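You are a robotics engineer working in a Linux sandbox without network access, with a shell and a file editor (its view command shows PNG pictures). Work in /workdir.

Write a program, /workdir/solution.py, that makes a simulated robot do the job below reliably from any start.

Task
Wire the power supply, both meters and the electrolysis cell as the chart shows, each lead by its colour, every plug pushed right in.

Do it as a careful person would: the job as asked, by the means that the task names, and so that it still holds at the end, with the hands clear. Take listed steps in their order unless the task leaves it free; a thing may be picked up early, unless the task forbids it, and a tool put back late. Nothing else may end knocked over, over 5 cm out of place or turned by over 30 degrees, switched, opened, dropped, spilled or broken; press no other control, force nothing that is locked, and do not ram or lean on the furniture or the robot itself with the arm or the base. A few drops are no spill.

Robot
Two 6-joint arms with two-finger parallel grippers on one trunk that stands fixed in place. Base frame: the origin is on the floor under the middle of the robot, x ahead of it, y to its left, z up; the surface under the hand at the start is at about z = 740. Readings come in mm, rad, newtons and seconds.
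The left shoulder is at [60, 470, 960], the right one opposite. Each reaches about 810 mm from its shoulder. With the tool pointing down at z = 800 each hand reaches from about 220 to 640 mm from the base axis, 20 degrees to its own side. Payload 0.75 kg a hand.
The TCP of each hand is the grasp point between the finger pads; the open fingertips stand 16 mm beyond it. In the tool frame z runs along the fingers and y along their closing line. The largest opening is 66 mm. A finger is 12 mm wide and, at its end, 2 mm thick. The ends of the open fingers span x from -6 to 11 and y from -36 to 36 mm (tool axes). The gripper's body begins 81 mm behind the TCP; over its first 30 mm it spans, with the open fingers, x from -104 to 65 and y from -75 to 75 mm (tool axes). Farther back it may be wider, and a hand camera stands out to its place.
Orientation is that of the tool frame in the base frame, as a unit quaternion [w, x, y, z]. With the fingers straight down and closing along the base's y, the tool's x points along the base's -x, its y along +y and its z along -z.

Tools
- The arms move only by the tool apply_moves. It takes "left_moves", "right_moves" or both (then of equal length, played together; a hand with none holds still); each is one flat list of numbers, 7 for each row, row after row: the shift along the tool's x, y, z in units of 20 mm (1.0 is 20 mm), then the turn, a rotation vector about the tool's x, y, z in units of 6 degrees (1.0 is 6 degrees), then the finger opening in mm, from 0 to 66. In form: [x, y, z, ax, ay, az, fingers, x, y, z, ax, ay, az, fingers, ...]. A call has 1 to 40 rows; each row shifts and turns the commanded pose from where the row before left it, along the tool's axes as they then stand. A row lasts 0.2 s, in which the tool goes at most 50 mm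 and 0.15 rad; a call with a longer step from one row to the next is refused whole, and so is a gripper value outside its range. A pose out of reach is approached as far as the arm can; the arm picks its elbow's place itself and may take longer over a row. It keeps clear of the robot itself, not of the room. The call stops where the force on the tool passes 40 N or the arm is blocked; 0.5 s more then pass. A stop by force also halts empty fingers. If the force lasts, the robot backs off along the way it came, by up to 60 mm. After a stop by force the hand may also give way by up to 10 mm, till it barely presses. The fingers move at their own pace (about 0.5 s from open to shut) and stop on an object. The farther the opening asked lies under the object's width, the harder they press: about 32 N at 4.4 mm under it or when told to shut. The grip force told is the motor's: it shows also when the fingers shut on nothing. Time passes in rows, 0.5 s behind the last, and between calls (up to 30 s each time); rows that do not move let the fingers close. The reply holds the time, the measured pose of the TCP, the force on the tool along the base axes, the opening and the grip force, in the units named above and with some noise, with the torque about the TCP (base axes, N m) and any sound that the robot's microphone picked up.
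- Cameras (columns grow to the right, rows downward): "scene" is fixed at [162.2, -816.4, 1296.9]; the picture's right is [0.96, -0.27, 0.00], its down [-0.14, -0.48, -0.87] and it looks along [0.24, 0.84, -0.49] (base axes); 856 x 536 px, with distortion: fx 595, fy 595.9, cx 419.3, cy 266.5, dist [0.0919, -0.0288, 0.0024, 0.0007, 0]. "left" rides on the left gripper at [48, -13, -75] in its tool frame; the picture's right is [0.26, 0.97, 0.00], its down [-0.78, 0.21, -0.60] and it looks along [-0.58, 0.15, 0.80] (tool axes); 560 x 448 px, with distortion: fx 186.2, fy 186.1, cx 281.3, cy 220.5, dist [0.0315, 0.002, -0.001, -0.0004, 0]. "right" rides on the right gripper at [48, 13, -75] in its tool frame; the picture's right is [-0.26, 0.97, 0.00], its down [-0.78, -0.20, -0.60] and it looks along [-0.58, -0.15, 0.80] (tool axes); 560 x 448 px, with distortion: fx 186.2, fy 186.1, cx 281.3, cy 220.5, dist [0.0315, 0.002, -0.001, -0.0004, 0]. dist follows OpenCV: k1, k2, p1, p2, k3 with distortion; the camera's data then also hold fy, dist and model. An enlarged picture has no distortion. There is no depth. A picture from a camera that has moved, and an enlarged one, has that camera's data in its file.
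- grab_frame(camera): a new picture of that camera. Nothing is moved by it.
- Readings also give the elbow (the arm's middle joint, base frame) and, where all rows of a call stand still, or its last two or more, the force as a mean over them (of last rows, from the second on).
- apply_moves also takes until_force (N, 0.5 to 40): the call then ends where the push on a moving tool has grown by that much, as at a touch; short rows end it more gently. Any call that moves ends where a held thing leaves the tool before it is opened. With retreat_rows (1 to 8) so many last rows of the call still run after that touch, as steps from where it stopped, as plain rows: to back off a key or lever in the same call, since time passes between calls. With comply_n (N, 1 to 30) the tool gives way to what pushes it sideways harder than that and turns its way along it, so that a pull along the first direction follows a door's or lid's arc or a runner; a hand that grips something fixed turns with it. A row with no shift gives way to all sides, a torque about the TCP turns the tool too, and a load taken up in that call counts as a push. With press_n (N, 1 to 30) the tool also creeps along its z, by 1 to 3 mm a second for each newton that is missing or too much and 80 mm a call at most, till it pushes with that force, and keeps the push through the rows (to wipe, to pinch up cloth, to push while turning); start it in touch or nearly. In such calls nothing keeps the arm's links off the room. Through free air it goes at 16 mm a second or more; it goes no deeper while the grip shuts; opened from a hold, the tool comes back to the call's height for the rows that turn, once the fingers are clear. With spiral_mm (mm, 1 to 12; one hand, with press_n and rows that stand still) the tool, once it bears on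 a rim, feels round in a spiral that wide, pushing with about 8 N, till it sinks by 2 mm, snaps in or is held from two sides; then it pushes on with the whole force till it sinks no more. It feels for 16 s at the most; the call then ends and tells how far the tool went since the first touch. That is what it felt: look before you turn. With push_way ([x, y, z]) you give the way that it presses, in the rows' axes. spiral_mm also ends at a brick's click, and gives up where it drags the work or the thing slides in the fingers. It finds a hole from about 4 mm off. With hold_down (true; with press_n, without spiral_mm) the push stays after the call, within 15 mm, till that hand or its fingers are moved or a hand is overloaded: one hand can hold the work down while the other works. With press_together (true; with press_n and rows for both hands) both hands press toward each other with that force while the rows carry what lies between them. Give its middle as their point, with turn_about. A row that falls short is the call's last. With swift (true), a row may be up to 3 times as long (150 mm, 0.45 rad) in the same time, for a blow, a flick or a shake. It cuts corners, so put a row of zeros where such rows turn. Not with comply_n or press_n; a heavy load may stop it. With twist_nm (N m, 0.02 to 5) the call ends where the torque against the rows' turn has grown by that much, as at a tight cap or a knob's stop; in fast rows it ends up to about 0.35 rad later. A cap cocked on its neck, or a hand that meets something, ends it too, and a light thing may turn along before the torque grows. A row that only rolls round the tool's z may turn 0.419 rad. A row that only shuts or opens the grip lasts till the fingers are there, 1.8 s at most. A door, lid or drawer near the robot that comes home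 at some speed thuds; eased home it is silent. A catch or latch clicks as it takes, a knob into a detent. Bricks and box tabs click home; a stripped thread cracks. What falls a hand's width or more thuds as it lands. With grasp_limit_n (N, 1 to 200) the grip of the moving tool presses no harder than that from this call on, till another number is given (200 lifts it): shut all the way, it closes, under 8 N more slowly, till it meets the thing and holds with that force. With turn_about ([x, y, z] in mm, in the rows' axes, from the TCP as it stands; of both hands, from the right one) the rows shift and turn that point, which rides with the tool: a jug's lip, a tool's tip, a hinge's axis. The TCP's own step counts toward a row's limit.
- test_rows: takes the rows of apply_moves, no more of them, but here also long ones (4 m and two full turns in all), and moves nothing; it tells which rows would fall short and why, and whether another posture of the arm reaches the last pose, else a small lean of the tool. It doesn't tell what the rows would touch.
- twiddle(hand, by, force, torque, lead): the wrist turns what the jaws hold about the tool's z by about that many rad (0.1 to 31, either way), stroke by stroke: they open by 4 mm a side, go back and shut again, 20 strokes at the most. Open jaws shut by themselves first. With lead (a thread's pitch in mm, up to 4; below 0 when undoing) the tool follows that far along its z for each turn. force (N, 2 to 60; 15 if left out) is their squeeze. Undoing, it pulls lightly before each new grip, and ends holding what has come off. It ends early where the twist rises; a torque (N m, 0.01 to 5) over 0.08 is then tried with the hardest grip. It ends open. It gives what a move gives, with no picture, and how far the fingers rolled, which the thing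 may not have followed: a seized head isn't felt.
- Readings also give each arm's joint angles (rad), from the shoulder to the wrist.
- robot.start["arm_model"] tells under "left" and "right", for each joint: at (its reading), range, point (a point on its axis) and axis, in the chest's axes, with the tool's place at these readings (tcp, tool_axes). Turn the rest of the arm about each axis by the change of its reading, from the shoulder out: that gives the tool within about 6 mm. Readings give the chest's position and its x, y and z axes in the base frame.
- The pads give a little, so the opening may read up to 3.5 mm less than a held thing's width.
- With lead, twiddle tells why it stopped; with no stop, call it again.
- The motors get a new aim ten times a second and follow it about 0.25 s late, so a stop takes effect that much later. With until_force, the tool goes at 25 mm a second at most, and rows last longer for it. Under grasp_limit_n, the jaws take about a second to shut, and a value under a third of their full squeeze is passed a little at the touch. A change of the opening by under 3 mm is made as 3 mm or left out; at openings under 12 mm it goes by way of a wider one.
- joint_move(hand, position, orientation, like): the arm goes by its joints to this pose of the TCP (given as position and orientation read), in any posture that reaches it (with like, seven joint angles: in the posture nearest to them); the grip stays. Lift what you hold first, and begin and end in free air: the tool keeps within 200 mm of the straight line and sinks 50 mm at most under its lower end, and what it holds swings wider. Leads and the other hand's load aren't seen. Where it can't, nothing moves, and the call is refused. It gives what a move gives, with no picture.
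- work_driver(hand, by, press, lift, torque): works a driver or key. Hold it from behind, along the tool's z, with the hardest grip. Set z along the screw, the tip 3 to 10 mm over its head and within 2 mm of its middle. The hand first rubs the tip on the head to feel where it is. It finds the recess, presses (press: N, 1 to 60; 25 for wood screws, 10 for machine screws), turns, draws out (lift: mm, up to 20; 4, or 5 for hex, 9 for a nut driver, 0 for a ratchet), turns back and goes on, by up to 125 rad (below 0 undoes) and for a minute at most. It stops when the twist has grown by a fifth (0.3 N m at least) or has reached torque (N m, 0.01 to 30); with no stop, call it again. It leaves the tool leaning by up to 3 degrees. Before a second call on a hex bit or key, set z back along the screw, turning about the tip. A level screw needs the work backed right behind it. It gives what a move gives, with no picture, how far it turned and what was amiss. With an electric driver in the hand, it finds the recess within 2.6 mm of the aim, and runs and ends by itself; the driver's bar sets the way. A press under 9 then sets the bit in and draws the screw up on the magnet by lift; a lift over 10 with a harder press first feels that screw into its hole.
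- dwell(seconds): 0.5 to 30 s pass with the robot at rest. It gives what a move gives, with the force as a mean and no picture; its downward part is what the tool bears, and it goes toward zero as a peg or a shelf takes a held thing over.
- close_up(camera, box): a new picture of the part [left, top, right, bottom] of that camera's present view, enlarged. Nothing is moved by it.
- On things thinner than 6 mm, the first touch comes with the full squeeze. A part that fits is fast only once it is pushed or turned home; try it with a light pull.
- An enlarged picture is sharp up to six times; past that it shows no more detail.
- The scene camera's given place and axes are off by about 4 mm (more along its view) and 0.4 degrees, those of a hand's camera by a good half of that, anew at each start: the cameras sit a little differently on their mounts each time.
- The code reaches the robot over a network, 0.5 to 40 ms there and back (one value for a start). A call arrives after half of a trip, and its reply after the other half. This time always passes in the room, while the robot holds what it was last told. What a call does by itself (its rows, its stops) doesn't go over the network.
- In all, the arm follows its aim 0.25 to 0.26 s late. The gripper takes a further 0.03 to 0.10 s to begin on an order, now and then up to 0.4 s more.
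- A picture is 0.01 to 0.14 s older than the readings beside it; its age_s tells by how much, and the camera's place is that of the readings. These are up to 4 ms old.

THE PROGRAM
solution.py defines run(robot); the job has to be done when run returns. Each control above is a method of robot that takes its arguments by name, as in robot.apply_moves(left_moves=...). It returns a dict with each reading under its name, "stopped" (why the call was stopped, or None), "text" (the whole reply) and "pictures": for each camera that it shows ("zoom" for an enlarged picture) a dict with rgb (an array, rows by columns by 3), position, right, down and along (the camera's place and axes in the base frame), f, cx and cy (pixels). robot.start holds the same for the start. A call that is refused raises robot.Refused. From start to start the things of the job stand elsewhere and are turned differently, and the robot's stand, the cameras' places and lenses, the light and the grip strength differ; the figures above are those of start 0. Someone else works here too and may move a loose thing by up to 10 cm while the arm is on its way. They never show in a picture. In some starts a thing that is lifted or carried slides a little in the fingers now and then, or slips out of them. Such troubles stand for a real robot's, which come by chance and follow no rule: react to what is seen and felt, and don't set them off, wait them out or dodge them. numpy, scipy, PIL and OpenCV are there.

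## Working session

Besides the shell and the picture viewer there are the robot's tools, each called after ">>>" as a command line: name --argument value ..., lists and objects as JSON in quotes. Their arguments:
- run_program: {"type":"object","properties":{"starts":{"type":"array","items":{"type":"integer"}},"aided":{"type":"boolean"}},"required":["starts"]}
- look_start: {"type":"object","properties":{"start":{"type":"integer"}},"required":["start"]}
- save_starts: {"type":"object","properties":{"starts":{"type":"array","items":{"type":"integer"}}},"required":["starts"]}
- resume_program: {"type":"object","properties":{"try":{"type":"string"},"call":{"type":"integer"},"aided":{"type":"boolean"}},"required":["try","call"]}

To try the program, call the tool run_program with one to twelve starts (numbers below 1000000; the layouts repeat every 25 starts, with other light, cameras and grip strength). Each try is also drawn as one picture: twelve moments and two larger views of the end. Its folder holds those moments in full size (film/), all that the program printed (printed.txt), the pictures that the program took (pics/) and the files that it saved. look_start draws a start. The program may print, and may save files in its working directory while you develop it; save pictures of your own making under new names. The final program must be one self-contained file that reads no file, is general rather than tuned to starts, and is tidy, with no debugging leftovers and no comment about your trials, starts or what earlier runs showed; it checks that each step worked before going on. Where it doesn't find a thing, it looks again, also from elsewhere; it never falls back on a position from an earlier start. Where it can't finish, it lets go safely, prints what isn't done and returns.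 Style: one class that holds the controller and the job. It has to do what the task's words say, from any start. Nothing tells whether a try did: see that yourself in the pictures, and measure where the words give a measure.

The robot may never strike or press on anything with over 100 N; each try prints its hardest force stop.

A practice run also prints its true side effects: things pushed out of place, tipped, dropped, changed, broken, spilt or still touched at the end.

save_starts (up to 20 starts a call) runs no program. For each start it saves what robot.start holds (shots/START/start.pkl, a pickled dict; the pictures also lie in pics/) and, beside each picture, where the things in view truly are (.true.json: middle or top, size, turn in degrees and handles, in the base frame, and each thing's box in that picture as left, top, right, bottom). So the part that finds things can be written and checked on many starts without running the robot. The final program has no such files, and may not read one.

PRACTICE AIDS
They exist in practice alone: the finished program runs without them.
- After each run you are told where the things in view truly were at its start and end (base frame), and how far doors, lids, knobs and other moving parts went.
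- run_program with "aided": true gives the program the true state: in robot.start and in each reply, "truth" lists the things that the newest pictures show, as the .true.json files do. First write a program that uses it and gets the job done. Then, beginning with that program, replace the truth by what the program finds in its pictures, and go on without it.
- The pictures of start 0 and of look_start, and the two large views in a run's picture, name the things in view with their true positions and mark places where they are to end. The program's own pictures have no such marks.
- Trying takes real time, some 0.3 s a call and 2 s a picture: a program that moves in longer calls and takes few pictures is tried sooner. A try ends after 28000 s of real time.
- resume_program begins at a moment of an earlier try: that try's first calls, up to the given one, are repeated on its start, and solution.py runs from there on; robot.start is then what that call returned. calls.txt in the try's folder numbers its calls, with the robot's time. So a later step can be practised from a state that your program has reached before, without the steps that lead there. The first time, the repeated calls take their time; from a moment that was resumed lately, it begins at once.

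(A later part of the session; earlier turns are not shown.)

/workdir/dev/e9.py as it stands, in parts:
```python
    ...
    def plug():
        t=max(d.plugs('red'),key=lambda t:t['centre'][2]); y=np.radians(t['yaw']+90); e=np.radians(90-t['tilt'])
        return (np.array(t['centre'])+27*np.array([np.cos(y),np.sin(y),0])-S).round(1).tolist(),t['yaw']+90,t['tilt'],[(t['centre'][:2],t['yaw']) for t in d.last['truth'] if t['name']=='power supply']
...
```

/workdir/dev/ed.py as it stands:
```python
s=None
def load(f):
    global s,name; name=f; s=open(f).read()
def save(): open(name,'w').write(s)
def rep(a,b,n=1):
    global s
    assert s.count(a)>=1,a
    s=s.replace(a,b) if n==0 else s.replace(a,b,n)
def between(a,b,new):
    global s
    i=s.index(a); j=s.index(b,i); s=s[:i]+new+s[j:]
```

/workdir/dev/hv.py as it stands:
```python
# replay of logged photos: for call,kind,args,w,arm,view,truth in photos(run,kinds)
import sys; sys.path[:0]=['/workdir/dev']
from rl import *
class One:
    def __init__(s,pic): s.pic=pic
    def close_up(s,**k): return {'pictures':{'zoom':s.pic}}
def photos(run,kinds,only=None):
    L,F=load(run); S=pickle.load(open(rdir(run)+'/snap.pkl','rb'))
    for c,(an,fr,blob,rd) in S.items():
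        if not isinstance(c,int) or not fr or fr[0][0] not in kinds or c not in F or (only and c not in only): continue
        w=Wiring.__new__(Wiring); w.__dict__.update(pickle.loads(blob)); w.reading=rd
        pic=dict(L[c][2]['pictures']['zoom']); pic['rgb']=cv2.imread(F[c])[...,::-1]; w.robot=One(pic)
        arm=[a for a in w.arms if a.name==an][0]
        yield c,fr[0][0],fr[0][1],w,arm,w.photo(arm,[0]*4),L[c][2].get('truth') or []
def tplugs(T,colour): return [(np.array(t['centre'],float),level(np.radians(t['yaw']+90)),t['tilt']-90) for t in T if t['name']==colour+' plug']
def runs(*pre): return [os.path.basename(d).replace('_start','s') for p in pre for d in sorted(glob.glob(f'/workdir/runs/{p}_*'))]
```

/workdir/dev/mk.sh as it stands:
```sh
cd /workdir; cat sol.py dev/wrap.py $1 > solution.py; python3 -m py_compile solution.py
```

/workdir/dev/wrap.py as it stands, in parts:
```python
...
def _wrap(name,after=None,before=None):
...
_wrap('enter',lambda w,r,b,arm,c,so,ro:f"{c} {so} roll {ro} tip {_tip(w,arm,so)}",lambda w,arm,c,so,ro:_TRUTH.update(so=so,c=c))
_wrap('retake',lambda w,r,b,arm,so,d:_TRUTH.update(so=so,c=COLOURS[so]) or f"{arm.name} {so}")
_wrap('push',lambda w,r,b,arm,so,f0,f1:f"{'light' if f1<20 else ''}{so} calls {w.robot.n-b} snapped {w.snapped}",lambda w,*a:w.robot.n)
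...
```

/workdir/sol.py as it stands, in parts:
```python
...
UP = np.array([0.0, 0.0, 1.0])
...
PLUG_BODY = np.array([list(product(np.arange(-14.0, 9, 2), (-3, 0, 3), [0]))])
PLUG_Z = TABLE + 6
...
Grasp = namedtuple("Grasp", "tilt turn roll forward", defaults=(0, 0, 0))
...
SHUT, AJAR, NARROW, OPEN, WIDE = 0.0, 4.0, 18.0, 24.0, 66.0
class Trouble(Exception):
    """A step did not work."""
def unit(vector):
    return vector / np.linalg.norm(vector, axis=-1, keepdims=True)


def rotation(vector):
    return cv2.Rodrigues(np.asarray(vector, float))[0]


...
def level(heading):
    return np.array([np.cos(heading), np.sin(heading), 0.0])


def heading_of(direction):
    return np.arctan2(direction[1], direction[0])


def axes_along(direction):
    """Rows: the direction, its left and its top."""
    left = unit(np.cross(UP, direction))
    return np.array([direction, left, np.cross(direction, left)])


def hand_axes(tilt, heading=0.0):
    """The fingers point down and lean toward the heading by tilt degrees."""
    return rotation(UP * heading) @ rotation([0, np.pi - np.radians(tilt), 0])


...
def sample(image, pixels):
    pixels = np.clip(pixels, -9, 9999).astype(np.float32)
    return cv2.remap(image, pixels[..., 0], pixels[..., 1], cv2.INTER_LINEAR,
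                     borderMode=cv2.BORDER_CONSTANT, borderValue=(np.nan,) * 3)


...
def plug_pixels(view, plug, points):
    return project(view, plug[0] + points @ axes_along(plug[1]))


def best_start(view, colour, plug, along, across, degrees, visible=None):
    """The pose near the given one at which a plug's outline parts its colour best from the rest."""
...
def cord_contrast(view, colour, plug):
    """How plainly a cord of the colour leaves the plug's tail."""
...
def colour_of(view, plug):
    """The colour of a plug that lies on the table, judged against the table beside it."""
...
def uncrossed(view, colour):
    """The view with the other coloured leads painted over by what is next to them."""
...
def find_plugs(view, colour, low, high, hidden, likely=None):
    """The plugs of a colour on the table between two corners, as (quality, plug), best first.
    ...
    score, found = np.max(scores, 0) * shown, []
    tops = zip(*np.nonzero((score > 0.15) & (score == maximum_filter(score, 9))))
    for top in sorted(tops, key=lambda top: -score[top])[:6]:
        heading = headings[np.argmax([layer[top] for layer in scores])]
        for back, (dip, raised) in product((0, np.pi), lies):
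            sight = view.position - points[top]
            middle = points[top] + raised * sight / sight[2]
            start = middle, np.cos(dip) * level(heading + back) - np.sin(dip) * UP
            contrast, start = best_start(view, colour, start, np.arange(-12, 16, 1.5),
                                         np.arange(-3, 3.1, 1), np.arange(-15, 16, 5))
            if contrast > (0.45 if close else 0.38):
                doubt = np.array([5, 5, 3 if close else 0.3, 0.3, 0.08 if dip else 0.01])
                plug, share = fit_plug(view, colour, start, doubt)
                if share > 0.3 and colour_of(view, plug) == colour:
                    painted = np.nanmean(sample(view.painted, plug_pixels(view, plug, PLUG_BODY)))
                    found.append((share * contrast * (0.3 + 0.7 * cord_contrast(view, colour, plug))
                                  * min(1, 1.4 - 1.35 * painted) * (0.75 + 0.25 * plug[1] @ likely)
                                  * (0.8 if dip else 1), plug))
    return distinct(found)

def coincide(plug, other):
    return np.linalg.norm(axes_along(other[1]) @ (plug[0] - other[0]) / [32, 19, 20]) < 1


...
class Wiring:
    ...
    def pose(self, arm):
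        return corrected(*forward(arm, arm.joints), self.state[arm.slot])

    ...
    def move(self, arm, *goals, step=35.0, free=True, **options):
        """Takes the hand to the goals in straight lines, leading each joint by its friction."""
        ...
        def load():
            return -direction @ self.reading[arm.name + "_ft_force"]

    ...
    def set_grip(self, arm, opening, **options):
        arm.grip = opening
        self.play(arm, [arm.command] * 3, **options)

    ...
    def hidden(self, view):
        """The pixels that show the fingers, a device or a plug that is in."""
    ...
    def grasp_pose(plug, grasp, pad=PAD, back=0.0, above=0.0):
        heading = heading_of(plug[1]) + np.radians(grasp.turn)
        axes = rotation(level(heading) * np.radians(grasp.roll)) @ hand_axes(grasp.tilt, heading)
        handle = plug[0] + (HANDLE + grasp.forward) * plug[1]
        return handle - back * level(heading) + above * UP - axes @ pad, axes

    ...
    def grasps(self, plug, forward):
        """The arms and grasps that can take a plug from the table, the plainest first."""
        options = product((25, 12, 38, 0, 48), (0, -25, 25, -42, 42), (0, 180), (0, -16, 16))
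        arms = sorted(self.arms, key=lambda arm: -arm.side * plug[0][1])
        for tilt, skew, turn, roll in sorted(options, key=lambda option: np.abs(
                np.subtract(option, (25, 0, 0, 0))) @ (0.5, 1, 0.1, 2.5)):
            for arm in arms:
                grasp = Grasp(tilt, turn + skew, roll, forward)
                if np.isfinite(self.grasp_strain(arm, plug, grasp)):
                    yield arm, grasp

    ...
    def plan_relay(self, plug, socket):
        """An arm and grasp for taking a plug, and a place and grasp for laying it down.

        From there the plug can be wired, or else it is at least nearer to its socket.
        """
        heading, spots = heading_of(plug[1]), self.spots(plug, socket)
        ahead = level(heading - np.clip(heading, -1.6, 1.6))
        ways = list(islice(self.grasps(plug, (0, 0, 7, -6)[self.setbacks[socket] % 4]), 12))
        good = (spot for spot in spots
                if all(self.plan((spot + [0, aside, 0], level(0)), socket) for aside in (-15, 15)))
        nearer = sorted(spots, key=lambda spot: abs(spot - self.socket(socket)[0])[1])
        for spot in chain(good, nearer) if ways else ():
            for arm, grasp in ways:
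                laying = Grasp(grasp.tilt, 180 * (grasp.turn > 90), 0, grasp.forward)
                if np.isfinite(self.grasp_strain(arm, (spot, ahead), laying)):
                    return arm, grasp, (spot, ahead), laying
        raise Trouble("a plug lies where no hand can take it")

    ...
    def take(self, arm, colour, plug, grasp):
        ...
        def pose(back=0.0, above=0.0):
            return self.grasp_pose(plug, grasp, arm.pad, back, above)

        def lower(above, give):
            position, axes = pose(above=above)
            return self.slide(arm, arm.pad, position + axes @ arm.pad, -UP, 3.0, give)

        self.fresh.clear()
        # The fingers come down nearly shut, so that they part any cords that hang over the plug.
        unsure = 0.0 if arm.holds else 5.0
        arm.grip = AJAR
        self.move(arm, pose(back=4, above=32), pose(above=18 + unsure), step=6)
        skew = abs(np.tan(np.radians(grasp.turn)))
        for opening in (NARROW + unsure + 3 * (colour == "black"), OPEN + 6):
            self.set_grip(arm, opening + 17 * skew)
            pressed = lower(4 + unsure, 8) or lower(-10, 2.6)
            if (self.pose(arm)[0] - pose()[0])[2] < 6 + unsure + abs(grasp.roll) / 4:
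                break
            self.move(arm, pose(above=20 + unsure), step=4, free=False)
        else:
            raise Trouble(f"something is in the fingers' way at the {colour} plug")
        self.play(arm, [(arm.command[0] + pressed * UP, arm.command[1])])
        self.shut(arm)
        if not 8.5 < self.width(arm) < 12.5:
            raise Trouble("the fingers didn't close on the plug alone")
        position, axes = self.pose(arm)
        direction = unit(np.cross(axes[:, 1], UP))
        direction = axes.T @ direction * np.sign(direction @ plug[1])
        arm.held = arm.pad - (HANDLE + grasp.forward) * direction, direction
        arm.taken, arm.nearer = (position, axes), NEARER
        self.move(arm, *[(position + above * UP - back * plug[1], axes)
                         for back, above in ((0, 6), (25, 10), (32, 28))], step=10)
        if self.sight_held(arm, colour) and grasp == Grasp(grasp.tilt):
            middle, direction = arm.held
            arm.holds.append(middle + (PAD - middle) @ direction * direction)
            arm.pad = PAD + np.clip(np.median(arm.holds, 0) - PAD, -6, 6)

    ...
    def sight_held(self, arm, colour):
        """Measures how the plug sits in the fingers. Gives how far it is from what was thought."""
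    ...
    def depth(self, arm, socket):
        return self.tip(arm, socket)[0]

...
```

View /workdir/v/m.png

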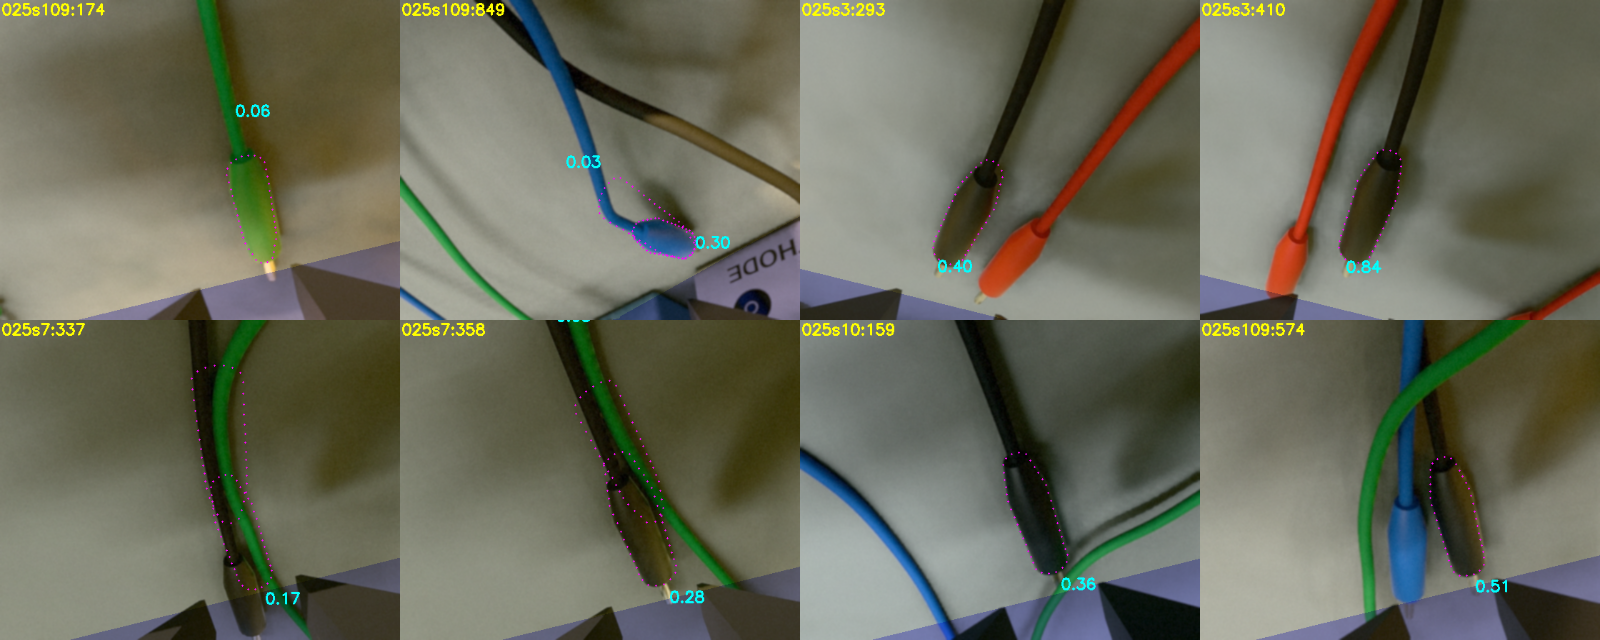

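```bash
cd /workdir/dev && cat > t48.py <<'E'
from hv import *
import sol
run,c=sys.argv[1],int(sys.argv[2])
for c,k,a,w,arm,view,T in photos(run,['sight_loose'],[c]):
    f,b=sol.fit_plug,sol.best_start
    def B(*a): r=b(*a); print('start %.2f'%r[0],r[1][0].round(),round(np.degrees(heading_of(r[1][1]))),end=' '); return r
    def F(v,col,*a):
        p,s=f(v,col,*a); print('share %.2f'%s,colour_of(v,p),'cord %.2f'%cord_contrast(v,col,p),'painted %.2f'%np.nanmean(sample(v.painted,plug_pixels(v,p,PLUG_BODY))),p[0].round()); return p,s
    sol.fit_plug,sol.best_start=F,B; p=a['plug']; find_plugs(view,a['colour'],p[0]-50,p[0]+50,w.hidden(view),p[1])
    u=uncrossed(view,a['colour']); cv2.imwrite('/workdir/v/m.png',np.hstack([view.rgb,u.rgb])[...,::-1])
E
python3 t48.py 025s109 174 | head -20;  python3 t48.py 025s3 293 | head
```

```text
start 0.37 [428. -27. 746.] 14 start 0.40 [433. -27. 738.] 14 start 0.39 [428. -27. 744.] 9 start 0.40 [424. -27. 748.] 8 start 0.58 [427. -27. 746.] -171 share 0.53 green cord 0.02 painted 0.11 [432. -26. 741.]
start 0.61 [433. -27. 738.] -171 share 0.59 green cord 0.01 painted 0.12 [435. -26. 737.]
start 0.42 [415. -31. 745.] -161 start 0.43 [411. -32. 748.] -161 start 0.36 [401. -26. 746.] -177 start 0.35 [398. -27. 738.] -177 start 0.37 [401. -26. 745.] -177 start 0.38 [397. -26. 749.] 179 start 0.37 [412. -33. 746.] 3 start 0.37 [409. -33. 738.] 3 start 0.36 [415. -32. 743.] 3 start 0.34 [397. -26. 753.] 4 start 0.65 [351. 244. 746.] 0 share 0.57 black cord 0.99 painted 0.00 [364. 246. 740.]
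start 0.64 [359. 246. 738.] 0 share 0.62 black cord 0.99 painted 0.00 [368. 246. 739.]
start 0.79 [348. 244. 746.] -175 share 0.64 black cord 0.22 painted 0.00 [358. 246. 739.]
start 0.80 [356. 246. 738.] 180 share 0.67 black cord 0.22 painted 0.00 [360. 246. 738.]
start 0.49 [319. 245. 746.] -177 share 0.39 None cord 0.62 painted 0.00 [315. 246. 743.]
start 0.48 [325. 247. 738.] -177 share 0.40 None cord 0.66 painted 0.00 [320. 247. 738.]
start 0.45 [334. 242. 746.] 3 start 0.44 [340. 244. 738.] 3 start 0.29 [342. 267. 746.] 166 start 0.29 [354. 269. 738.] 166 start 0.21 [354. 261. 746.] -19 start 0.22 [363. 266. 738.] -19 start 0.16 [323. 285. 746.] 111 start 0.16 [330. 289. 738.] 111 start 0.16 [326. 274. 746.] -74 start 0.13 [334. 280. 738.] -69 start 0.06 [319. 278. 746.] 2 start 0.07 [326. 284. 738.] -3 start 0.08 [326. 280. 746.] 177 start 0.08 [331. 285. 738.] 177 start 0.21 [363. 261. 746.] 53 start 0.20 [374. 262. 738.] 48 start 0.14 [360. 256. 746.] -132 start 0.15 [372. 260. 738.] -127 [ WARN:0@2.059] global loadsave.cpp:1063 imwrite_ Unsupported depth image for selected encoder is fallbacked to CV_8U.
[ WARN:0@2.390] global loadsave.cpp:1063 imwrite_ Unsupported depth image for selected encoder is fallbacked to CV_8U.
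```

```bash
cd /workdir/dev && sed -i 's/np.arange(-12, 16, 1.5)/np.arange(-12, 28, 1.5)/' ../sol.py && python3 t47.py sol && cat t31.py | head -40
```

```text
91 level 57 [[-11.2  -5.8   1.8   6.5   9.4]
 [ -3.    0.5   5.5  11.6  14.5]
 [ -7.6  -5.8  -2.6  -0.1   7. ]
 [ -2.2  -1.   -0.2   0.7  58.1]
 [ -0.2  -0.1   0.1   0.2   0.4]]
020s10 646 blue [  0.6   5.8   0.5   6.1  -0.3 -27.    0.2] 
020s10 648 blue [ -6.8   3.5   1.8   9.8  -0.4 -27.    0.4] 
020s10 654 blue [  0.5   6.1   0.2   6.   -0.3 -27.    0.2] 
020s10 656 blue [ -7.3   3.4   1.3  10.2  -0.4 -27.    0.4] 
021s3 471 yellow [-1.6  9.4 -5.7 -0.4  0.  -4.   0.8] 
024s10 627 yellow [  2.   -1.1   0.2  -9.2 -24.  -24.    0.7] 
024s10 629 yellow [ -0.8  -0.   -0.1  -9.2 -24.6 -24.    0.6] 
024s10 1169 yellow [  1.8  -5.9  -1.    2.5  -0.1 -11.    0.4] 
024s118 638 red [15.3 -0.5 -3.7 -0.9 -0.5 -5.   0.8] 
025s109 174 green [ -8.1  14.7  -8.7 178.7   0.1   0.    0.1] 
025s109 178 green [-12.3  14.5  -4.6 179.6   0.1   0.    0. ] 
025s109 849 blue [ -2.2  16.9 -16.   -3.3 -23.3 -20.    0.3] 
025s109 938 blue [  2.4  12.   -3.5   1.9 -22.  -22.    0.3] 
025s7 279 black [12.5 12.8 -6.4 -0.6  0.2  0.   0.6] 
025s7 337 black [-11.3  12.6   8.7  -2.9   0.2   0.    0.3] 
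025s7 358 black [-4.9 12.1  7.8 -1.8  0.   0.   0.3] 
025s7 385 black [-2.9 12.5  5.7 -1.9  0.1  0.   0.3] 
025s7 413 black [-3.4 10.7  6.6 -2.7  0.   0.   0.2] 
# finder benchmark on cases.pkl: python3 t31.py black|other|all [v]
from hv import *
from multiprocessing import Pool
cv2.setNumThreads(1)
C=pickle.load(open('/workdir/dev/cases.pkl','rb'))
def prep(x):
    v=Record(**vars(x['view'])); v.rgb=v.rgb.astype(np.float32); v.log=np.log(v.rgb+10)
    return v,np.unpackbits(x['hid'])[:v.size[0]*v.size[1]].reshape(v.size[::-1])>0
def job(i):
    x=C[i]; v,hid=prep(x); F=find_plugs(v,x['colour'],x['low'],x['high'],hid,x['least'],x['likely']); hits=[]; used=set()
    for t,inside in x['T']:
        m=[(q,p,j) for j,(q,p) in enumerate(F) if np.linalg.norm((p[0]-t[0])[:2])<24 and p[1]@t[1]>.9]
        if m: used.add(m[0][2])
        if inside: hits.append((m[0][0],np.degrees(heading_of(m[0][1][1])-heading_of(t[1])),(m[0][1][0]-t[0])@t[1]) if m else (0,np.nan,np.nan))
    return hits,[q for j,(q,p) in enumerate(F) if j not in used]
if __name__=='__main__':
    I=[i for i,x in enumerate(C) if sys.argv[1] in('all','black' if x['colour']=='black' else 'other')]
    R=Pool(2).map(job,I)
    for k in('overview','sight_loose'):
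        H=np.array([h for i,r in zip(I,R) if C[i]['k']==k for h in r[0]]); F=np.array([f for i,r in zip(I,R) if C[i]['k']==k for f in r[1]])
        print(k,len(H),'missed',(H[:,0]==0).sum(),'q<.15',(H[:,0]<.15).sum(),'q<.3',(H[:,0]<.3).sum(),'median q %.2f'%np.median(H[:,0]),'|head|>5:',(np.abs(H[:,1])>5).sum(),'false',len(F),'>.1',(F>.1).sum(),'>.2',(F>.2).sum(),'>.3',(F>.3).sum())
    if len(sys.argv)>2: print(' '.join(f"{i}={C[i]['run']}:{C[i]['c']}({min([h[0] for h in r[0]] or [9]):.2f}/{max(r[1] or [0]):.2f})" for i,r in zip(I,R) if any(h[0]<.12 for h in r[0]) or any(f>.2 for f in r[1])))
```

```bash
cd /workdir/dev && sed -i "s/np.hstack(\[view.rgb,u.rgb\])\[...,::-1\]/np.hstack([view.rgb[...,::-1],u.rgb[...,::-1],np.repeat(np.clip(likeness(u.log,a['colour'])*200+60,0,255)[...,None],3,2)]).astype(np.uint8)/" t48.py && python3 t48.py 025s109 174 | head -3
```

```text
start 0.37 [428. -27. 746.] 14 start 0.40 [433. -27. 738.] 14 start 0.39 [428. -27. 744.] 9 start 0.40 [424. -27. 748.] 8 start 0.58 [427. -27. 746.] -171 share 0.53 green cord 0.02 painted 0.11 [432. -26. 741.]
start 0.61 [433. -27. 738.] -171 share 0.59 green cord 0.01 painted 0.12 [435. -26. 737.]
start 0.42 [415. -31. 745.] -161 start 0.43 [411. -32. 748.] -161 start 0.36 [401. -26. 746.] -177 start 0.36 [392. -27. 738.] -177 start 0.37 [401. -26. 745.] -177 start 0.38 [397. -26. 749.] 179 start 0.37 [412. -33. 746.] 3 start 0.37 [409. -33. 738.] 3 start 0.36 [415. -32. 743.] 3 start 0.34 [397. -26. 753.] 4 
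```

View /workdir/v/m.png

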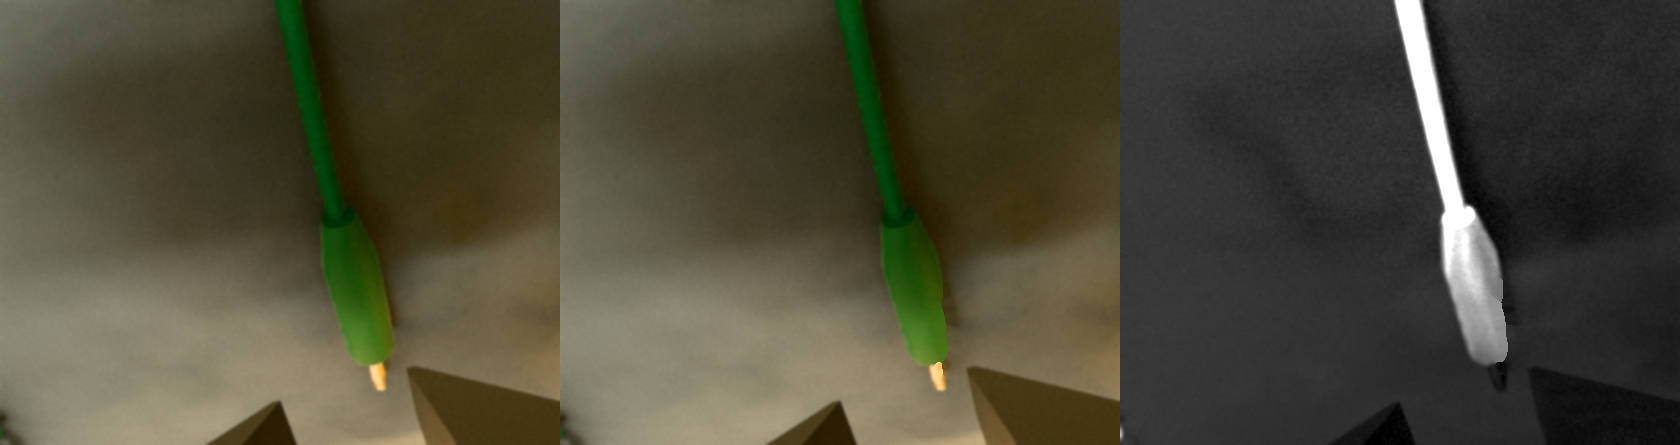

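```bash
cd /workdir/dev && python3 - <<'E'
from ed import *
load('/workdir/sol.py')
between("            contrast, start = best_start(view, colour, start, np.arange(-12, 28","            if contrast > (0.45",'''            for _ in range(2):
                contrast, start = best_start(view, colour, start, np.arange(-12, 16, 1.5),
                                             np.arange(-3, 3.1, 1), np.arange(-15, 16, 5))
                if contrast < 0.3:
                    break
''')
save()
load('t31.py'); rep("hid,x['least'],x['likely'])","hid,x['likely'] if x['k']!='overview' else None)"); save()
E
time python3 t47.py sol; time python3 t31.py all v
```

```text
91 level 57 [[-10.4  -4.3   1.8   6.5   9.4]
 [ -3.    0.5   5.5  11.6  14.6]
 [ -7.   -5.8  -2.6  -0.4   6.1]
 [ -1.9  -1.   -0.1   0.7   1.3]
 [ -0.2  -0.1   0.1   0.2   0.3]]
020s10 646 blue [  0.6   5.8   0.5   6.1  -0.3 -27.    0.2] 
020s10 648 blue [ -7.5   3.4   1.5   9.8  -0.3 -27.    0.4] 
020s10 654 blue [  0.5   6.1   0.2   6.   -0.3 -27.    0.2] 
020s10 656 blue [ -7.5   3.4   1.2  10.2  -0.3 -27.    0.4] 
021s3 471 yellow [-1.6  9.4 -5.7 -0.4  0.  -4.   0.8] 
024s10 627 yellow [  1.9  -1.1   0.2  -9.2 -24.  -24.    0.6] 
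024s10 629 yellow [ -0.8  -0.   -0.1  -9.2 -24.6 -24.    0.6] 
024s10 1169 yellow [  1.8  -5.9  -1.    2.5  -0.1 -11.    0.4] 
024s118 638 red [15.3 -0.5 -3.7 -0.9 -0.5 -5.   0.8] 
025s109 849 blue [ -0.3  16.  -17.6  -2.6 -22.6 -20.    0.3] 
025s109 938 blue [  2.4  12.   -3.5   1.9 -22.  -22.    0.3] 
025s7 279 black [12.6 12.8 -6.5 -0.6  0.2  0.   0.5] 
025s7 337 black [-21.6  15.8  -2.1   6.3   0.1   0.    0.2] 
025s7 358 black [-5.  12.1  7.8 -1.8  0.   0.   0.3] 
025s7 385 black [-2.9 12.5  5.7 -2.   0.   0.   0.3] 
025s7 413 black [-3.2 10.7  6.9 -2.6  0.1  0.   0.2] 
overview 267 missed 2 q<.15 3 q<.3 10 median q 0.58 |head|>5: 2 false 290 >.1 49 >.2 6 >.3 3
sight_loose 39 missed 0 q<.15 0 q<.3 1 median q 0.71 |head|>5: 0 false 28 >.1 4 >.2 0 >.3 0
150=021s23:998(0.47/0.33) 203=024s118:686(0.71/0.30) 220=024s123:1082(0.09/0.00) 230=024s123:677(0.74/0.26) 240=024s129:925(0.35/0.22) 305=024s7:307(0.00/0.42)
real	1m16.601s
user	2m23.977s
sys	0m1.858s

real	4m56.143s
user	9m20.226s
sys	0m10.867s
```

```bash
cd /workdir/dev && python3 - <<'E'
from ed import *
load('/workdir/sol.py')
rep('''        axes = rotation(level(heading) * np.radians(grasp.roll)) @ hand_axes(grasp.tilt, heading)
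''','''        tilt = grasp.tilt + np.degrees(np.arcsin(plug[1][2])) * np.cos(np.radians(grasp.turn))
        axes = rotation(level(heading) * np.radians(grasp.roll)) @ hand_axes(tilt, heading)
''')
rep("product((25, 12, 38, 0, 48),","product((25, 12, 38, 0, 48, 60)[:5 + hangs(plug)],")
rep("laying = Grasp(grasp.tilt, 180","laying = Grasp(min(grasp.tilt, 42), 180")
rep("def coincide(plug, other):",'''def hangs(plug):
    """Whether a plug's cord lifts its tail off the table."""
    return plug[1][2] < -0.1


def coincide(plug, other):''')
between("        unsure = 0.0 if arm.holds else 5.0","        else:\n            raise Trouble(f\"something is in the fingers' way",'''        unsure = 0.0 if arm.holds else 5.0
        low, high = sorted((0.0, PLUG_Z - plug[0][2]))
        high, low = high + unsure, -4 if hangs(plug) else low - 10
        arm.grip = AJAR
        self.move(arm, pose(back=4, above=high + 27), pose(above=high + 18), step=6)
        skew = abs(np.tan(np.radians(grasp.turn)))
        for opening in (NARROW + unsure + 3 * (colour == "black"), OPEN + 6):
            self.set_grip(arm, opening + 17 * skew)
            pressed = lower(high + 4, 8) or lower(low, 2.6)
            if (self.pose(arm)[0] - pose()[0])[2] < high + 6 + abs(grasp.roll) / 4:
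                break
            self.move(arm, pose(above=high + 20), step=4, free=False)
''')
rep("direction = unit(np.cross(axes[:, 1], UP))","direction = unit(np.cross(axes[:, 1], axes_along(plug[1])[2]))")
rep("        if self.sight_held(arm, colour) and grasp == Grasp(grasp.tilt):","        if self.sight_held(arm, colour) and grasp == Grasp(grasp.tilt) and not hangs(plug):")
save()
load('wrap.py')
rep("_wrap('retake'","_wrap('learn_from_rim',lambda w,r,b,arm,so:f'depth {b:.1f} nearer {arm.nearer:.3f}',lambda w,arm,so:w.depth(arm,so))\n_wrap('retake'")
save()
E
grep -n "hangs\|arm.held and" ../sol.py; python3 -c "
import numpy as np
print((1,2,3)[:2+np.bool_(True)])"; sh mk.sh && cp ../sol.py sol_026.py
```

```text
449:def hangs(plug):
1062:        options = product((25, 12, 38, 0, 48, 60)[:5 + hangs(plug)], (0, -25, 25, -42, 42), (0, 180), (0, -16, 16))
1116:        high, low = high + unsure, -4 if hangs(plug) else low - 10
1139:        if self.sight_held(arm, colour) and grasp == Grasp(grasp.tilt) and not hangs(plug):
1433:        if arm.held and arm.taken and self.width(arm) > 7:
(1, 2, 3)
```

>>> run_program --starts '[109,123,16,10,11,17,19,21]' --aided true

```text
start 109: the program ran to its end; ended at 1016 s after 757 calls; force stops 0; side effects: none; picture: runs/026_start109/film.png
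truly, at the start (base frame, mm): red lead middle [287.0, 256.0, 743.0]; red plug middle [365.0, 332.0, 746.0], turned -73.0 degrees; red plug middle [394.0, 236.0, 746.0], turned -73.0 degrees; yellow lead middle [355.0, 82.0, 743.0]; yellow plug middle [457.0, 119.0, 746.0], turned -97.0 degrees; yellow plug middle [444.0, 19.0, 746.0], turned -97.0 degrees; black lead middle [294.0, -11.0, 743.0]; black plug middle [439.0, 189.0, 746.0], turned -88.0 degrees; black plug middle [441.0, -192.0, 746.0], turned -82.0 degrees; green lead middle [351.0, -106.0, 743.0]; green plug middle [445.0, -40.0, 746.0], turned -84.0 degrees; green plug middle [457.0, -149.0, 746.0], turned -84.0 degrees; blue lead middle [312.0, -253.0, 744.0]; blue plug middle [418.0, -267.0, 746.0], turned -124.0 degrees; blue plug middle [371.0, -340.0, 746.0], turned -118.0 degrees; voltmeter middle [579.0, -285.0, 801.0], turned -86.0 degrees
truly, at the end (base frame, mm): red lead middle [429.0, 193.0, 761.0]; red plug middle [512.0, 247.0, 775.0], turned -98.0 degrees; red plug middle [525.0, 112.0, 775.0], turned -91.0 degrees; yellow lead middle [431.0, 10.0, 758.0]; yellow plug middle [525.0, 64.0, 775.0], turned -90.0 degrees; yellow plug middle [525.0, -45.0, 775.0], turned -90.0 degrees; black lead middle [402.0, 31.0, 751.0]; black plug middle [518.0, 291.0, 775.0], turned -98.0 degrees; black plug middle [525.0, -137.0, 775.0], turned -90.0 degrees; green lead middle [430.0, -173.0, 768.0]; green plug middle [525.0, -85.0, 775.0], turned -90.0 degrees; green plug middle [525.0, -263.0, 775.0], turned -90.0 degrees; blue lead middle [434.0, -237.0, 758.0]; blue plug middle [525.0, -177.0, 775.0], turned -90.0 degrees; blue plug middle [525.0, -311.0, 775.0], turned -90.0 degrees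; power supply middle [586.0, 259.0, 796.0], turned -98.0 degrees
A step failed: the blue plug can't be taken as planned.

start 123: the program ran to its end; ended at 986 s after 749 calls; force stops 7, the hardest at 54 N; side effects: none; picture: runs/026_start123/film.png
truly, at the start (base frame, mm): red lead middle [235.0, 158.0, 744.0]; red plug middle [331.0, 211.0, 746.0], turned -87.0 degrees; red plug middle [331.0, 109.0, 746.0], turned -89.0 degrees; yellow lead middle [321.0, 24.0, 743.0]; yellow plug middle [409.0, 87.0, 746.0], turned -82.0 degrees; yellow plug middle [424.0, -12.0, 746.0], turned -82.0 degrees; black lead middle [255.0, 1.0, 742.0]; black plug middle [408.0, 192.0, 746.0], turned -91.0 degrees; black plug middle [399.0, -198.0, 746.0], turned -91.0 degrees; green lead middle [318.0, -113.0, 743.0]; green plug middle [419.0, -58.0, 746.0], turned -90.0 degrees; green plug middle [419.0, -168.0, 746.0], turned -90.0 degrees; blue lead middle [298.0, -296.0, 743.0]; blue plug middle [399.0, -256.0, 746.0], turned -96.0 degrees; blue plug middle [389.0, -355.0, 746.0], turned -96.0 degrees; electrolysis cell middle [536.0, -102.0, 814.0], turned -86.0 degrees
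truly, at the end (base frame, mm): red lead middle [383.0, 190.0, 765.0]; red plug middle [475.0, 244.0, 775.0], turned -90.0 degrees; red plug middle [475.0, 112.0, 775.0], turned -90.0 degrees; yellow lead middle [380.0, 14.0, 758.0]; yellow plug middle [475.0, 64.0, 775.0], turned -90.0 degrees; yellow plug middle [475.0, -35.0, 775.0], turned -90.0 degrees; black lead middle [330.0, 46.0, 751.0]; black plug middle [475.0, 287.0, 775.0], turned -89.0 degrees; black plug middle [475.0, -127.0, 775.0], turned -90.0 degrees; green lead middle [384.0, -172.0, 762.0]; green plug middle [475.0, -75.0, 775.0], turned -90.0 degrees; green plug middle [474.0, -270.0, 775.0], turned -90.0 degrees; blue lead middle [384.0, -242.0, 758.0]; blue plug middle [475.0, -167.0, 775.0], turned -90.0 degrees; blue plug middle [475.0, -318.0, 775.0], turned -90.0 degrees; voltmeter middle [546.0, -294.0, 801.0], turned -90.0 degrees
A step failed: the blue plug can't be taken as planned.

start 16: the program ran to its end; ended at 937 s after 701 calls; force stops 0; side effects: none; picture: runs/026_start16/film.png
truly, at the start (base frame, mm): red lead middle [318.0, 263.0, 743.0]; red plug middle [413.0, 316.0, 746.0], turned -88.0 degrees; red plug middle [417.0, 216.0, 746.0], turned -88.0 degrees; yellow lead middle [300.0, 40.0, 743.0]; yellow plug middle [397.0, 90.0, 746.0], turned -90.0 degrees; yellow plug middle [396.0, -10.0, 746.0], turned -90.0 degrees; black lead middle [258.0, -63.0, 742.0]; black plug middle [412.0, 128.0, 746.0], turned -92.0 degrees; black plug middle [400.0, -262.0, 746.0], turned -92.0 degrees; green lead middle [296.0, -116.0, 743.0]; green plug middle [391.0, -52.0, 746.0], turned -85.0 degrees; green plug middle [401.0, -162.0,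 746.0], turned -85.0 degrees; blue lead middle [298.0, -354.0, 743.0]; blue plug middle [398.0, -311.0, 746.0], turned -94.0 degrees; blue plug middle [391.0, -411.0, 746.0], turned -94.0 degrees; voltmeter middle [534.0, -350.0, 801.0], turned -96.0 degrees
truly, at the end (base frame, mm): red lead middle [413.0, 84.0, 766.0]; red plug middle [473.0, 171.0, 775.0], turned -88.0 degrees; red plug middle [475.0, 72.0, 775.0], turned -90.0 degrees; yellow lead middle [381.0, -32.0, 758.0]; yellow plug middle [474.0, 24.0, 775.0], turned -90.0 degrees; yellow plug middle [475.0, -87.0, 775.0], turned -90.0 degrees; black lead middle [327.0, -2.0, 751.0]; black plug middle [472.0, 215.0, 775.0], turned -88.0 degrees; black plug middle [475.0, -179.0, 775.0], turned -90.0 degrees; green lead middle [385.0, -225.0, 767.0]; green plug middle [475.0, -127.0, 775.0], turned -90.0 degrees; green plug middle [475.0, -331.0, 775.0], turned -91.0 degrees; blue lead middle [398.0, -269.0, 769.0]; blue plug middle [475.0, -219.0, 775.0], turned -90.0 degrees; blue plug middle [475.0, -379.0, 775.0], turned -91.0 degrees; voltmeter middle [546.0, -355.0, 801.0], turned -90.0 degrees

start 10: the program ran to its end; ended at 1324 s after 963 calls; force stops 0; side effects: none; picture: runs/026_start10/film.png
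truly, at the start (base frame, mm): red lead middle [367.0, 324.0, 743.0]; red plug middle [465.0, 370.0, 746.0], turned -92.0 degrees; red plug middle [461.0, 270.0, 746.0], turned -92.0 degrees; yellow lead middle [356.0, 67.0, 744.0]; yellow plug middle [443.0, 136.0, 746.0], turned -80.0 degrees; yellow plug middle [456.0, 39.0, 746.0], turned -74.0 degrees; black lead middle [272.0, 14.0, 739.0]; black plug middle [450.0, 183.0, 746.0], turned -99.0 degrees; black plug middle [387.0, -201.0, 746.0], turned -99.0 degrees; green lead middle [351.0, -38.0, 745.0]; green plug middle [464.0, -16.0, 746.0], turned -106.0 degrees; green plug middle [429.0, -120.0, 746.0], turned -106.0 degrees; blue lead middle [355.0, -293.0, 743.0]; blue plug middle [460.0, -269.0, 746.0], turned -105.0 degrees; blue plug middle [435.0, -366.0, 746.0], turned -105.0 degrees; ammeter middle [580.0, 78.0, 801.0], turned -91.0 degrees
truly, at the end (base frame, mm): red lead middle [468.0, 138.0, 766.0]; red plug middle [524.0, 243.0, 775.0], turned -90.0 degrees; red plug middle [525.0, 94.0, 775.0], turned -90.0 degrees; yellow lead middle [439.0, -19.0, 758.0]; yellow plug middle [525.0, 46.0, 775.0], turned -90.0 degrees; yellow plug middle [525.0, -37.0, 775.0], turned -90.0 degrees; black lead middle [379.0, 67.0, 751.0]; black plug middle [524.0, 287.0, 775.0], turned -91.0 degrees; black plug middle [525.0, -129.0, 775.0], turned -90.0 degrees; green lead middle [464.0, -146.0, 768.0]; green plug middle [525.0, -77.0, 775.0], turned -91.0 degrees; green plug middle [525.0, -260.0, 775.0], turned -90.0 degrees; blue lead middle [433.0, -239.0, 758.0]; blue plug middle [525.0, -169.0, 775.0], turned -90.0 degrees; blue plug middle [524.0, -308.0, 775.0], turned -90.0 degrees; voltmeter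 middle [596.0, -285.0, 801.0], turned -90.0 degrees
A step failed: the green plug can't be taken as planned.
A step failed: the green plug can't be taken as planned.
A step failed: the yellow plug can't be taken as planned.

start 11: the program ran to its end; ended at 992 s after 713 calls; force stops 0; side effects: none; picture: runs/026_start11/film.png
truly, at the start (base frame, mm): red lead middle [367.0, 287.0, 743.0]; red plug middle [423.0, 380.0, 746.0], turned -58.0 degrees; red plug middle [475.0, 295.0, 746.0], turned -58.0 degrees; yellow lead middle [387.0, 69.0, 743.0]; yellow plug middle [437.0, 162.0, 746.0], turned -55.0 degrees; yellow plug middle [497.0, 84.0, 746.0], turned -58.0 degrees; black lead middle [353.0, 27.0, 742.0]; black plug middle [514.0, 213.0, 746.0], turned -93.0 degrees; black plug middle [486.0, -176.0, 746.0], turned -93.0 degrees; green lead middle [377.0, -37.0, 743.0]; green plug middle [480.0, 12.0, 746.0], turned -91.0 degrees; green plug middle [475.0, -94.0, 746.0], turned -94.0 degrees; blue lead middle [327.0, -210.0, 744.0]; blue plug middle [411.0, -145.0, 746.0], turned -83.0 degrees; blue plug middle [432.0, -245.0, 746.0], turned -80.0 degrees; voltmeter middle [631.0, -227.0, 801.0], turned -86.0 degrees
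truly, at the end (base frame, mm): red lead middle [481.0, 237.0, 758.0]; red plug middle [575.0, 295.0, 775.0], turned -90.0 degrees; red plug middle [575.0, 180.0, 775.0], turned -90.0 degrees; yellow lead middle [481.0, 74.0, 758.0]; yellow plug middle [575.0, 132.0, 775.0], turned -90.0 degrees; yellow plug middle [575.0, 15.0, 775.0], turned -90.0 degrees; black lead middle [445.0, 97.0, 751.0]; black plug middle [575.0, 339.0, 775.0], turned -90.0 degrees; black plug middle [575.0, -77.0, 775.0], turned -89.0 degrees; green lead middle [482.0, -111.0, 757.0]; green plug middle [575.0, -25.0, 775.0], turned -90.0 degrees; green plug middle [575.0, -199.0, 775.0], turned -90.0 degrees; blue lead middle [484.0, -168.0, 763.0]; blue plug middle [575.0, -117.0, 775.0], turned -90.0 degrees; blue plug middle [575.0, -247.0, 775.0], turned -90.0 degrees; power supply middle [646.0, 317.0, 796.0], turned -90.0 degrees

start 17: the program ran to its end; ended at 931 s after 684 calls; force stops 0; side effects: none; picture: runs/026_start17/film.png
truly, at the start (base frame, mm): red lead middle [365.0, 502.0, 743.0]; red plug middle [473.0, 515.0, 746.0], turned -111.0 degrees; red plug middle [438.0, 421.0, 746.0], turned -111.0 degrees; yellow lead middle [340.0, 269.0, 743.0]; yellow plug middle [448.0, 253.0, 746.0], turned -125.0 degrees; yellow plug middle [390.0, 172.0, 746.0], turned -126.0 degrees; black lead middle [318.0, 145.0, 742.0]; black plug middle [468.0, 339.0, 746.0], turned -91.0 degrees; black plug middle [464.0, -51.0, 746.0], turned -91.0 degrees; green lead middle [360.0, 154.0, 743.0]; green plug middle [462.0, 206.0, 746.0], turned -92.0 degrees; green plug middle [459.0, 96.0, 746.0], turned -91.0 degrees; blue lead middle [374.0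, -159.0, 743.0]; blue plug middle [467.0, -104.0, 746.0], turned -87.0 degrees; blue plug middle [473.0, -204.0, 746.0], turned -87.0 degrees; ammeter middle [574.0, 242.0, 801.0], turned -91.0 degrees
truly, at the end (base frame, mm): red lead middle [467.0, 296.0, 767.0]; red plug middle [519.0, 394.0, 775.0], turned -87.0 degrees; red plug middle [525.0, 274.0, 775.0], turned -90.0 degrees; yellow lead middle [431.0, 176.0, 758.0]; yellow plug middle [525.0, 226.0, 775.0], turned -90.0 degrees; yellow plug middle [525.0, 128.0, 775.0], turned -90.0 degrees; black lead middle [375.0, 223.0, 750.0]; black plug middle [516.0, 438.0, 775.0], turned -87.0 degrees; black plug middle [525.0, 36.0, 775.0], turned -90.0 degrees; green lead middle [441.0, -4.0, 761.0]; green plug middle [525.0, 88.0, 775.0], turned -90.0 degrees; green plug middle [525.0, -116.0, 775.0], turned -90.0 degrees; blue lead middle [435.0, -84.0, 759.0]; blue plug middle [525.0, -4.0, 775.0], turned -90.0 degrees; blue plug middle [525.0, -165.0, 775.0], turned -90.0 degrees; power supply middle [589.0, 420.0, 796.0], turned -87.0 degrees

start 19: the program ran to its end; ended at 930 s after 686 calls; force stops 0; side effects: none; picture: runs/026_start19/film.png
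truly, at the start (base frame, mm): red lead middle [349.0, 314.0, 743.0]; red plug middle [444.0, 366.0, 746.0], turned -89.0 degrees; red plug middle [446.0, 266.0, 746.0], turned -89.0 degrees; yellow lead middle [308.0, 39.0, 743.0]; yellow plug middle [413.0, 65.0, 746.0], turned -103.0 degrees; yellow plug middle [390.0, -32.0, 746.0], turned -104.0 degrees; black lead middle [269.0, 15.0, 724.0]; black plug middle [418.0, 208.0, 746.0], turned -85.0 degrees; black plug middle [416.0, -177.0, 746.0], turned -95.0 degrees; green lead middle [371.0, -59.0, 743.0]; green plug middle [472.0, -5.0, 746.0], turned -91.0 degrees; green plug middle [471.0, -115.0, 746.0], turned -91.0 degrees; blue lead middle [355.0, -329.0, 743.0]; blue plug middle [433.0, -253.0, 746.0], turned -73.0 degrees; blue plug middle [462.0, -349.0, 746.0], turned -73.0 degrees; ammeter middle [595.0, 137.0, 801.0], turned -90.0 degrees
truly, at the end (base frame, mm): red lead middle [425.0, 221.0, 759.0]; red plug middle [512.0, 284.0, 775.0], turned -85.0 degrees; red plug middle [525.0, 161.0, 775.0], turned -90.0 degrees; yellow lead middle [431.0, 64.0, 758.0]; yellow plug middle [525.0, 113.0, 775.0], turned -90.0 degrees; yellow plug middle [525.0, 13.0, 775.0], turned -90.0 degrees; black lead middle [376.0, 74.0, 750.0]; black plug middle [509.0, 327.0, 775.0], turned -85.0 degrees; black plug middle [525.0, -79.0, 775.0], turned -90.0 degrees; green lead middle [434.0, -119.0, 756.0]; green plug middle [525.0, -27.0, 775.0], turned -90.0 degrees; green plug middle [525.0, -214.0, 775.0], turned -90.0 degrees; blue lead middle [433.0, -189.0, 759.0]; blue plug middle [525.0, -119.0, 775.0], turned -90.0 degrees; blue plug middle [525.0, -262.0, 775.0], turned -90.0 degrees; power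 supply middle [581.0, 311.0, 796.0], turned -85.0 degrees

start 21: the program ran to its end; ended at 1301 s after 866 calls; force stops 2, the hardest at 42 N; side effects: el cell is still touched; picture: runs/026_start21/film.png
truly, at the start (base frame, mm): red lead middle [357.0, 427.0, 743.0]; red plug middle [443.0, 493.0, 746.0], turned -80.0 degrees; red plug middle [460.0, 395.0, 746.0], turned -80.0 degrees; yellow lead middle [271.0, 127.0, 745.0]; yellow plug middle [346.0, 202.0, 746.0], turned -73.0 degrees; yellow plug middle [380.0, 112.0, 746.0], turned -73.0 degrees; black lead middle [286.0, 145.0, 742.0]; black plug middle [442.0, 335.0, 746.0], turned -92.0 degrees; black plug middle [431.0, -55.0, 746.0], turned -92.0 degrees; green lead middle [382.0, 142.0, 743.0]; green plug middle [481.0, 198.0, 746.0], turned -89.0 degrees; green plug middle [483.0, 88.0, 746.0], turned -89.0 degrees; blue lead middle [299.0, -110.0, 743.0]; blue plug middle [407.0, -105.0, 746.0], turned -115.0 degrees; blue plug middle [365.0, -196.0, 746.0], turned -115.0 degrees; power supply middle [587.0, 419.0, 796.0], turned -89.0 degrees
truly, at the end (base frame, mm): red lead middle [429.0, 327.0, 758.0]; red plug middle [517.0, 397.0, 775.0], turned -90.0 degrees; red plug middle [525.0, 261.0, 775.0], turned -90.0 degrees; yellow lead middle [411.0, 97.0, 768.0]; yellow plug middle [525.0, 212.0, 775.0], turned -89.0 degrees; yellow plug middle [397.0, -6.0, 775.0], turned -50.0 degrees; black lead middle [383.0, 168.0, 750.0]; black plug middle [517.0, 441.0, 775.0], turned -89.0 degrees; black plug middle [457.0, -75.0, 775.0], turned -49.0 degrees; green lead middle [357.0, -14.0, 762.0]; green plug middle [421.0, -38.0, 775.0], turned -49.0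 degrees; green plug middle [377.0, -73.0, 746.0], turned -144.0 degrees; blue lead middle [418.0, -182.0, 759.0]; blue plug middle [484.0, -105.0, 775.0], turned -49.0 degrees; blue plug middle [524.0, -182.0, 775.0], turned -88.0 degrees; electrolysis cell middle [494.0, -9.0, 814.0], turned -49.0 degrees
A step failed: something is in the fingers' way at the green plug.
A step failed: a plug lies where no hand can take it.
A step failed: something is in the fingers' way at the green plug.
A step failed: the green plug can't be taken as planned.
A step failed: the fingers didn't close on the plug alone.
A step failed: something is in the fingers' way at the green plug.
A step failed: the fingers didn't close on the plug alone.
A step failed: the fingers didn't close on the plug alone.
A step failed: the fingers didn't close on the plug alone.
A step failed: the green plug can't be taken as planned.
A step failed: the right arm was stopped.
CRASH
```

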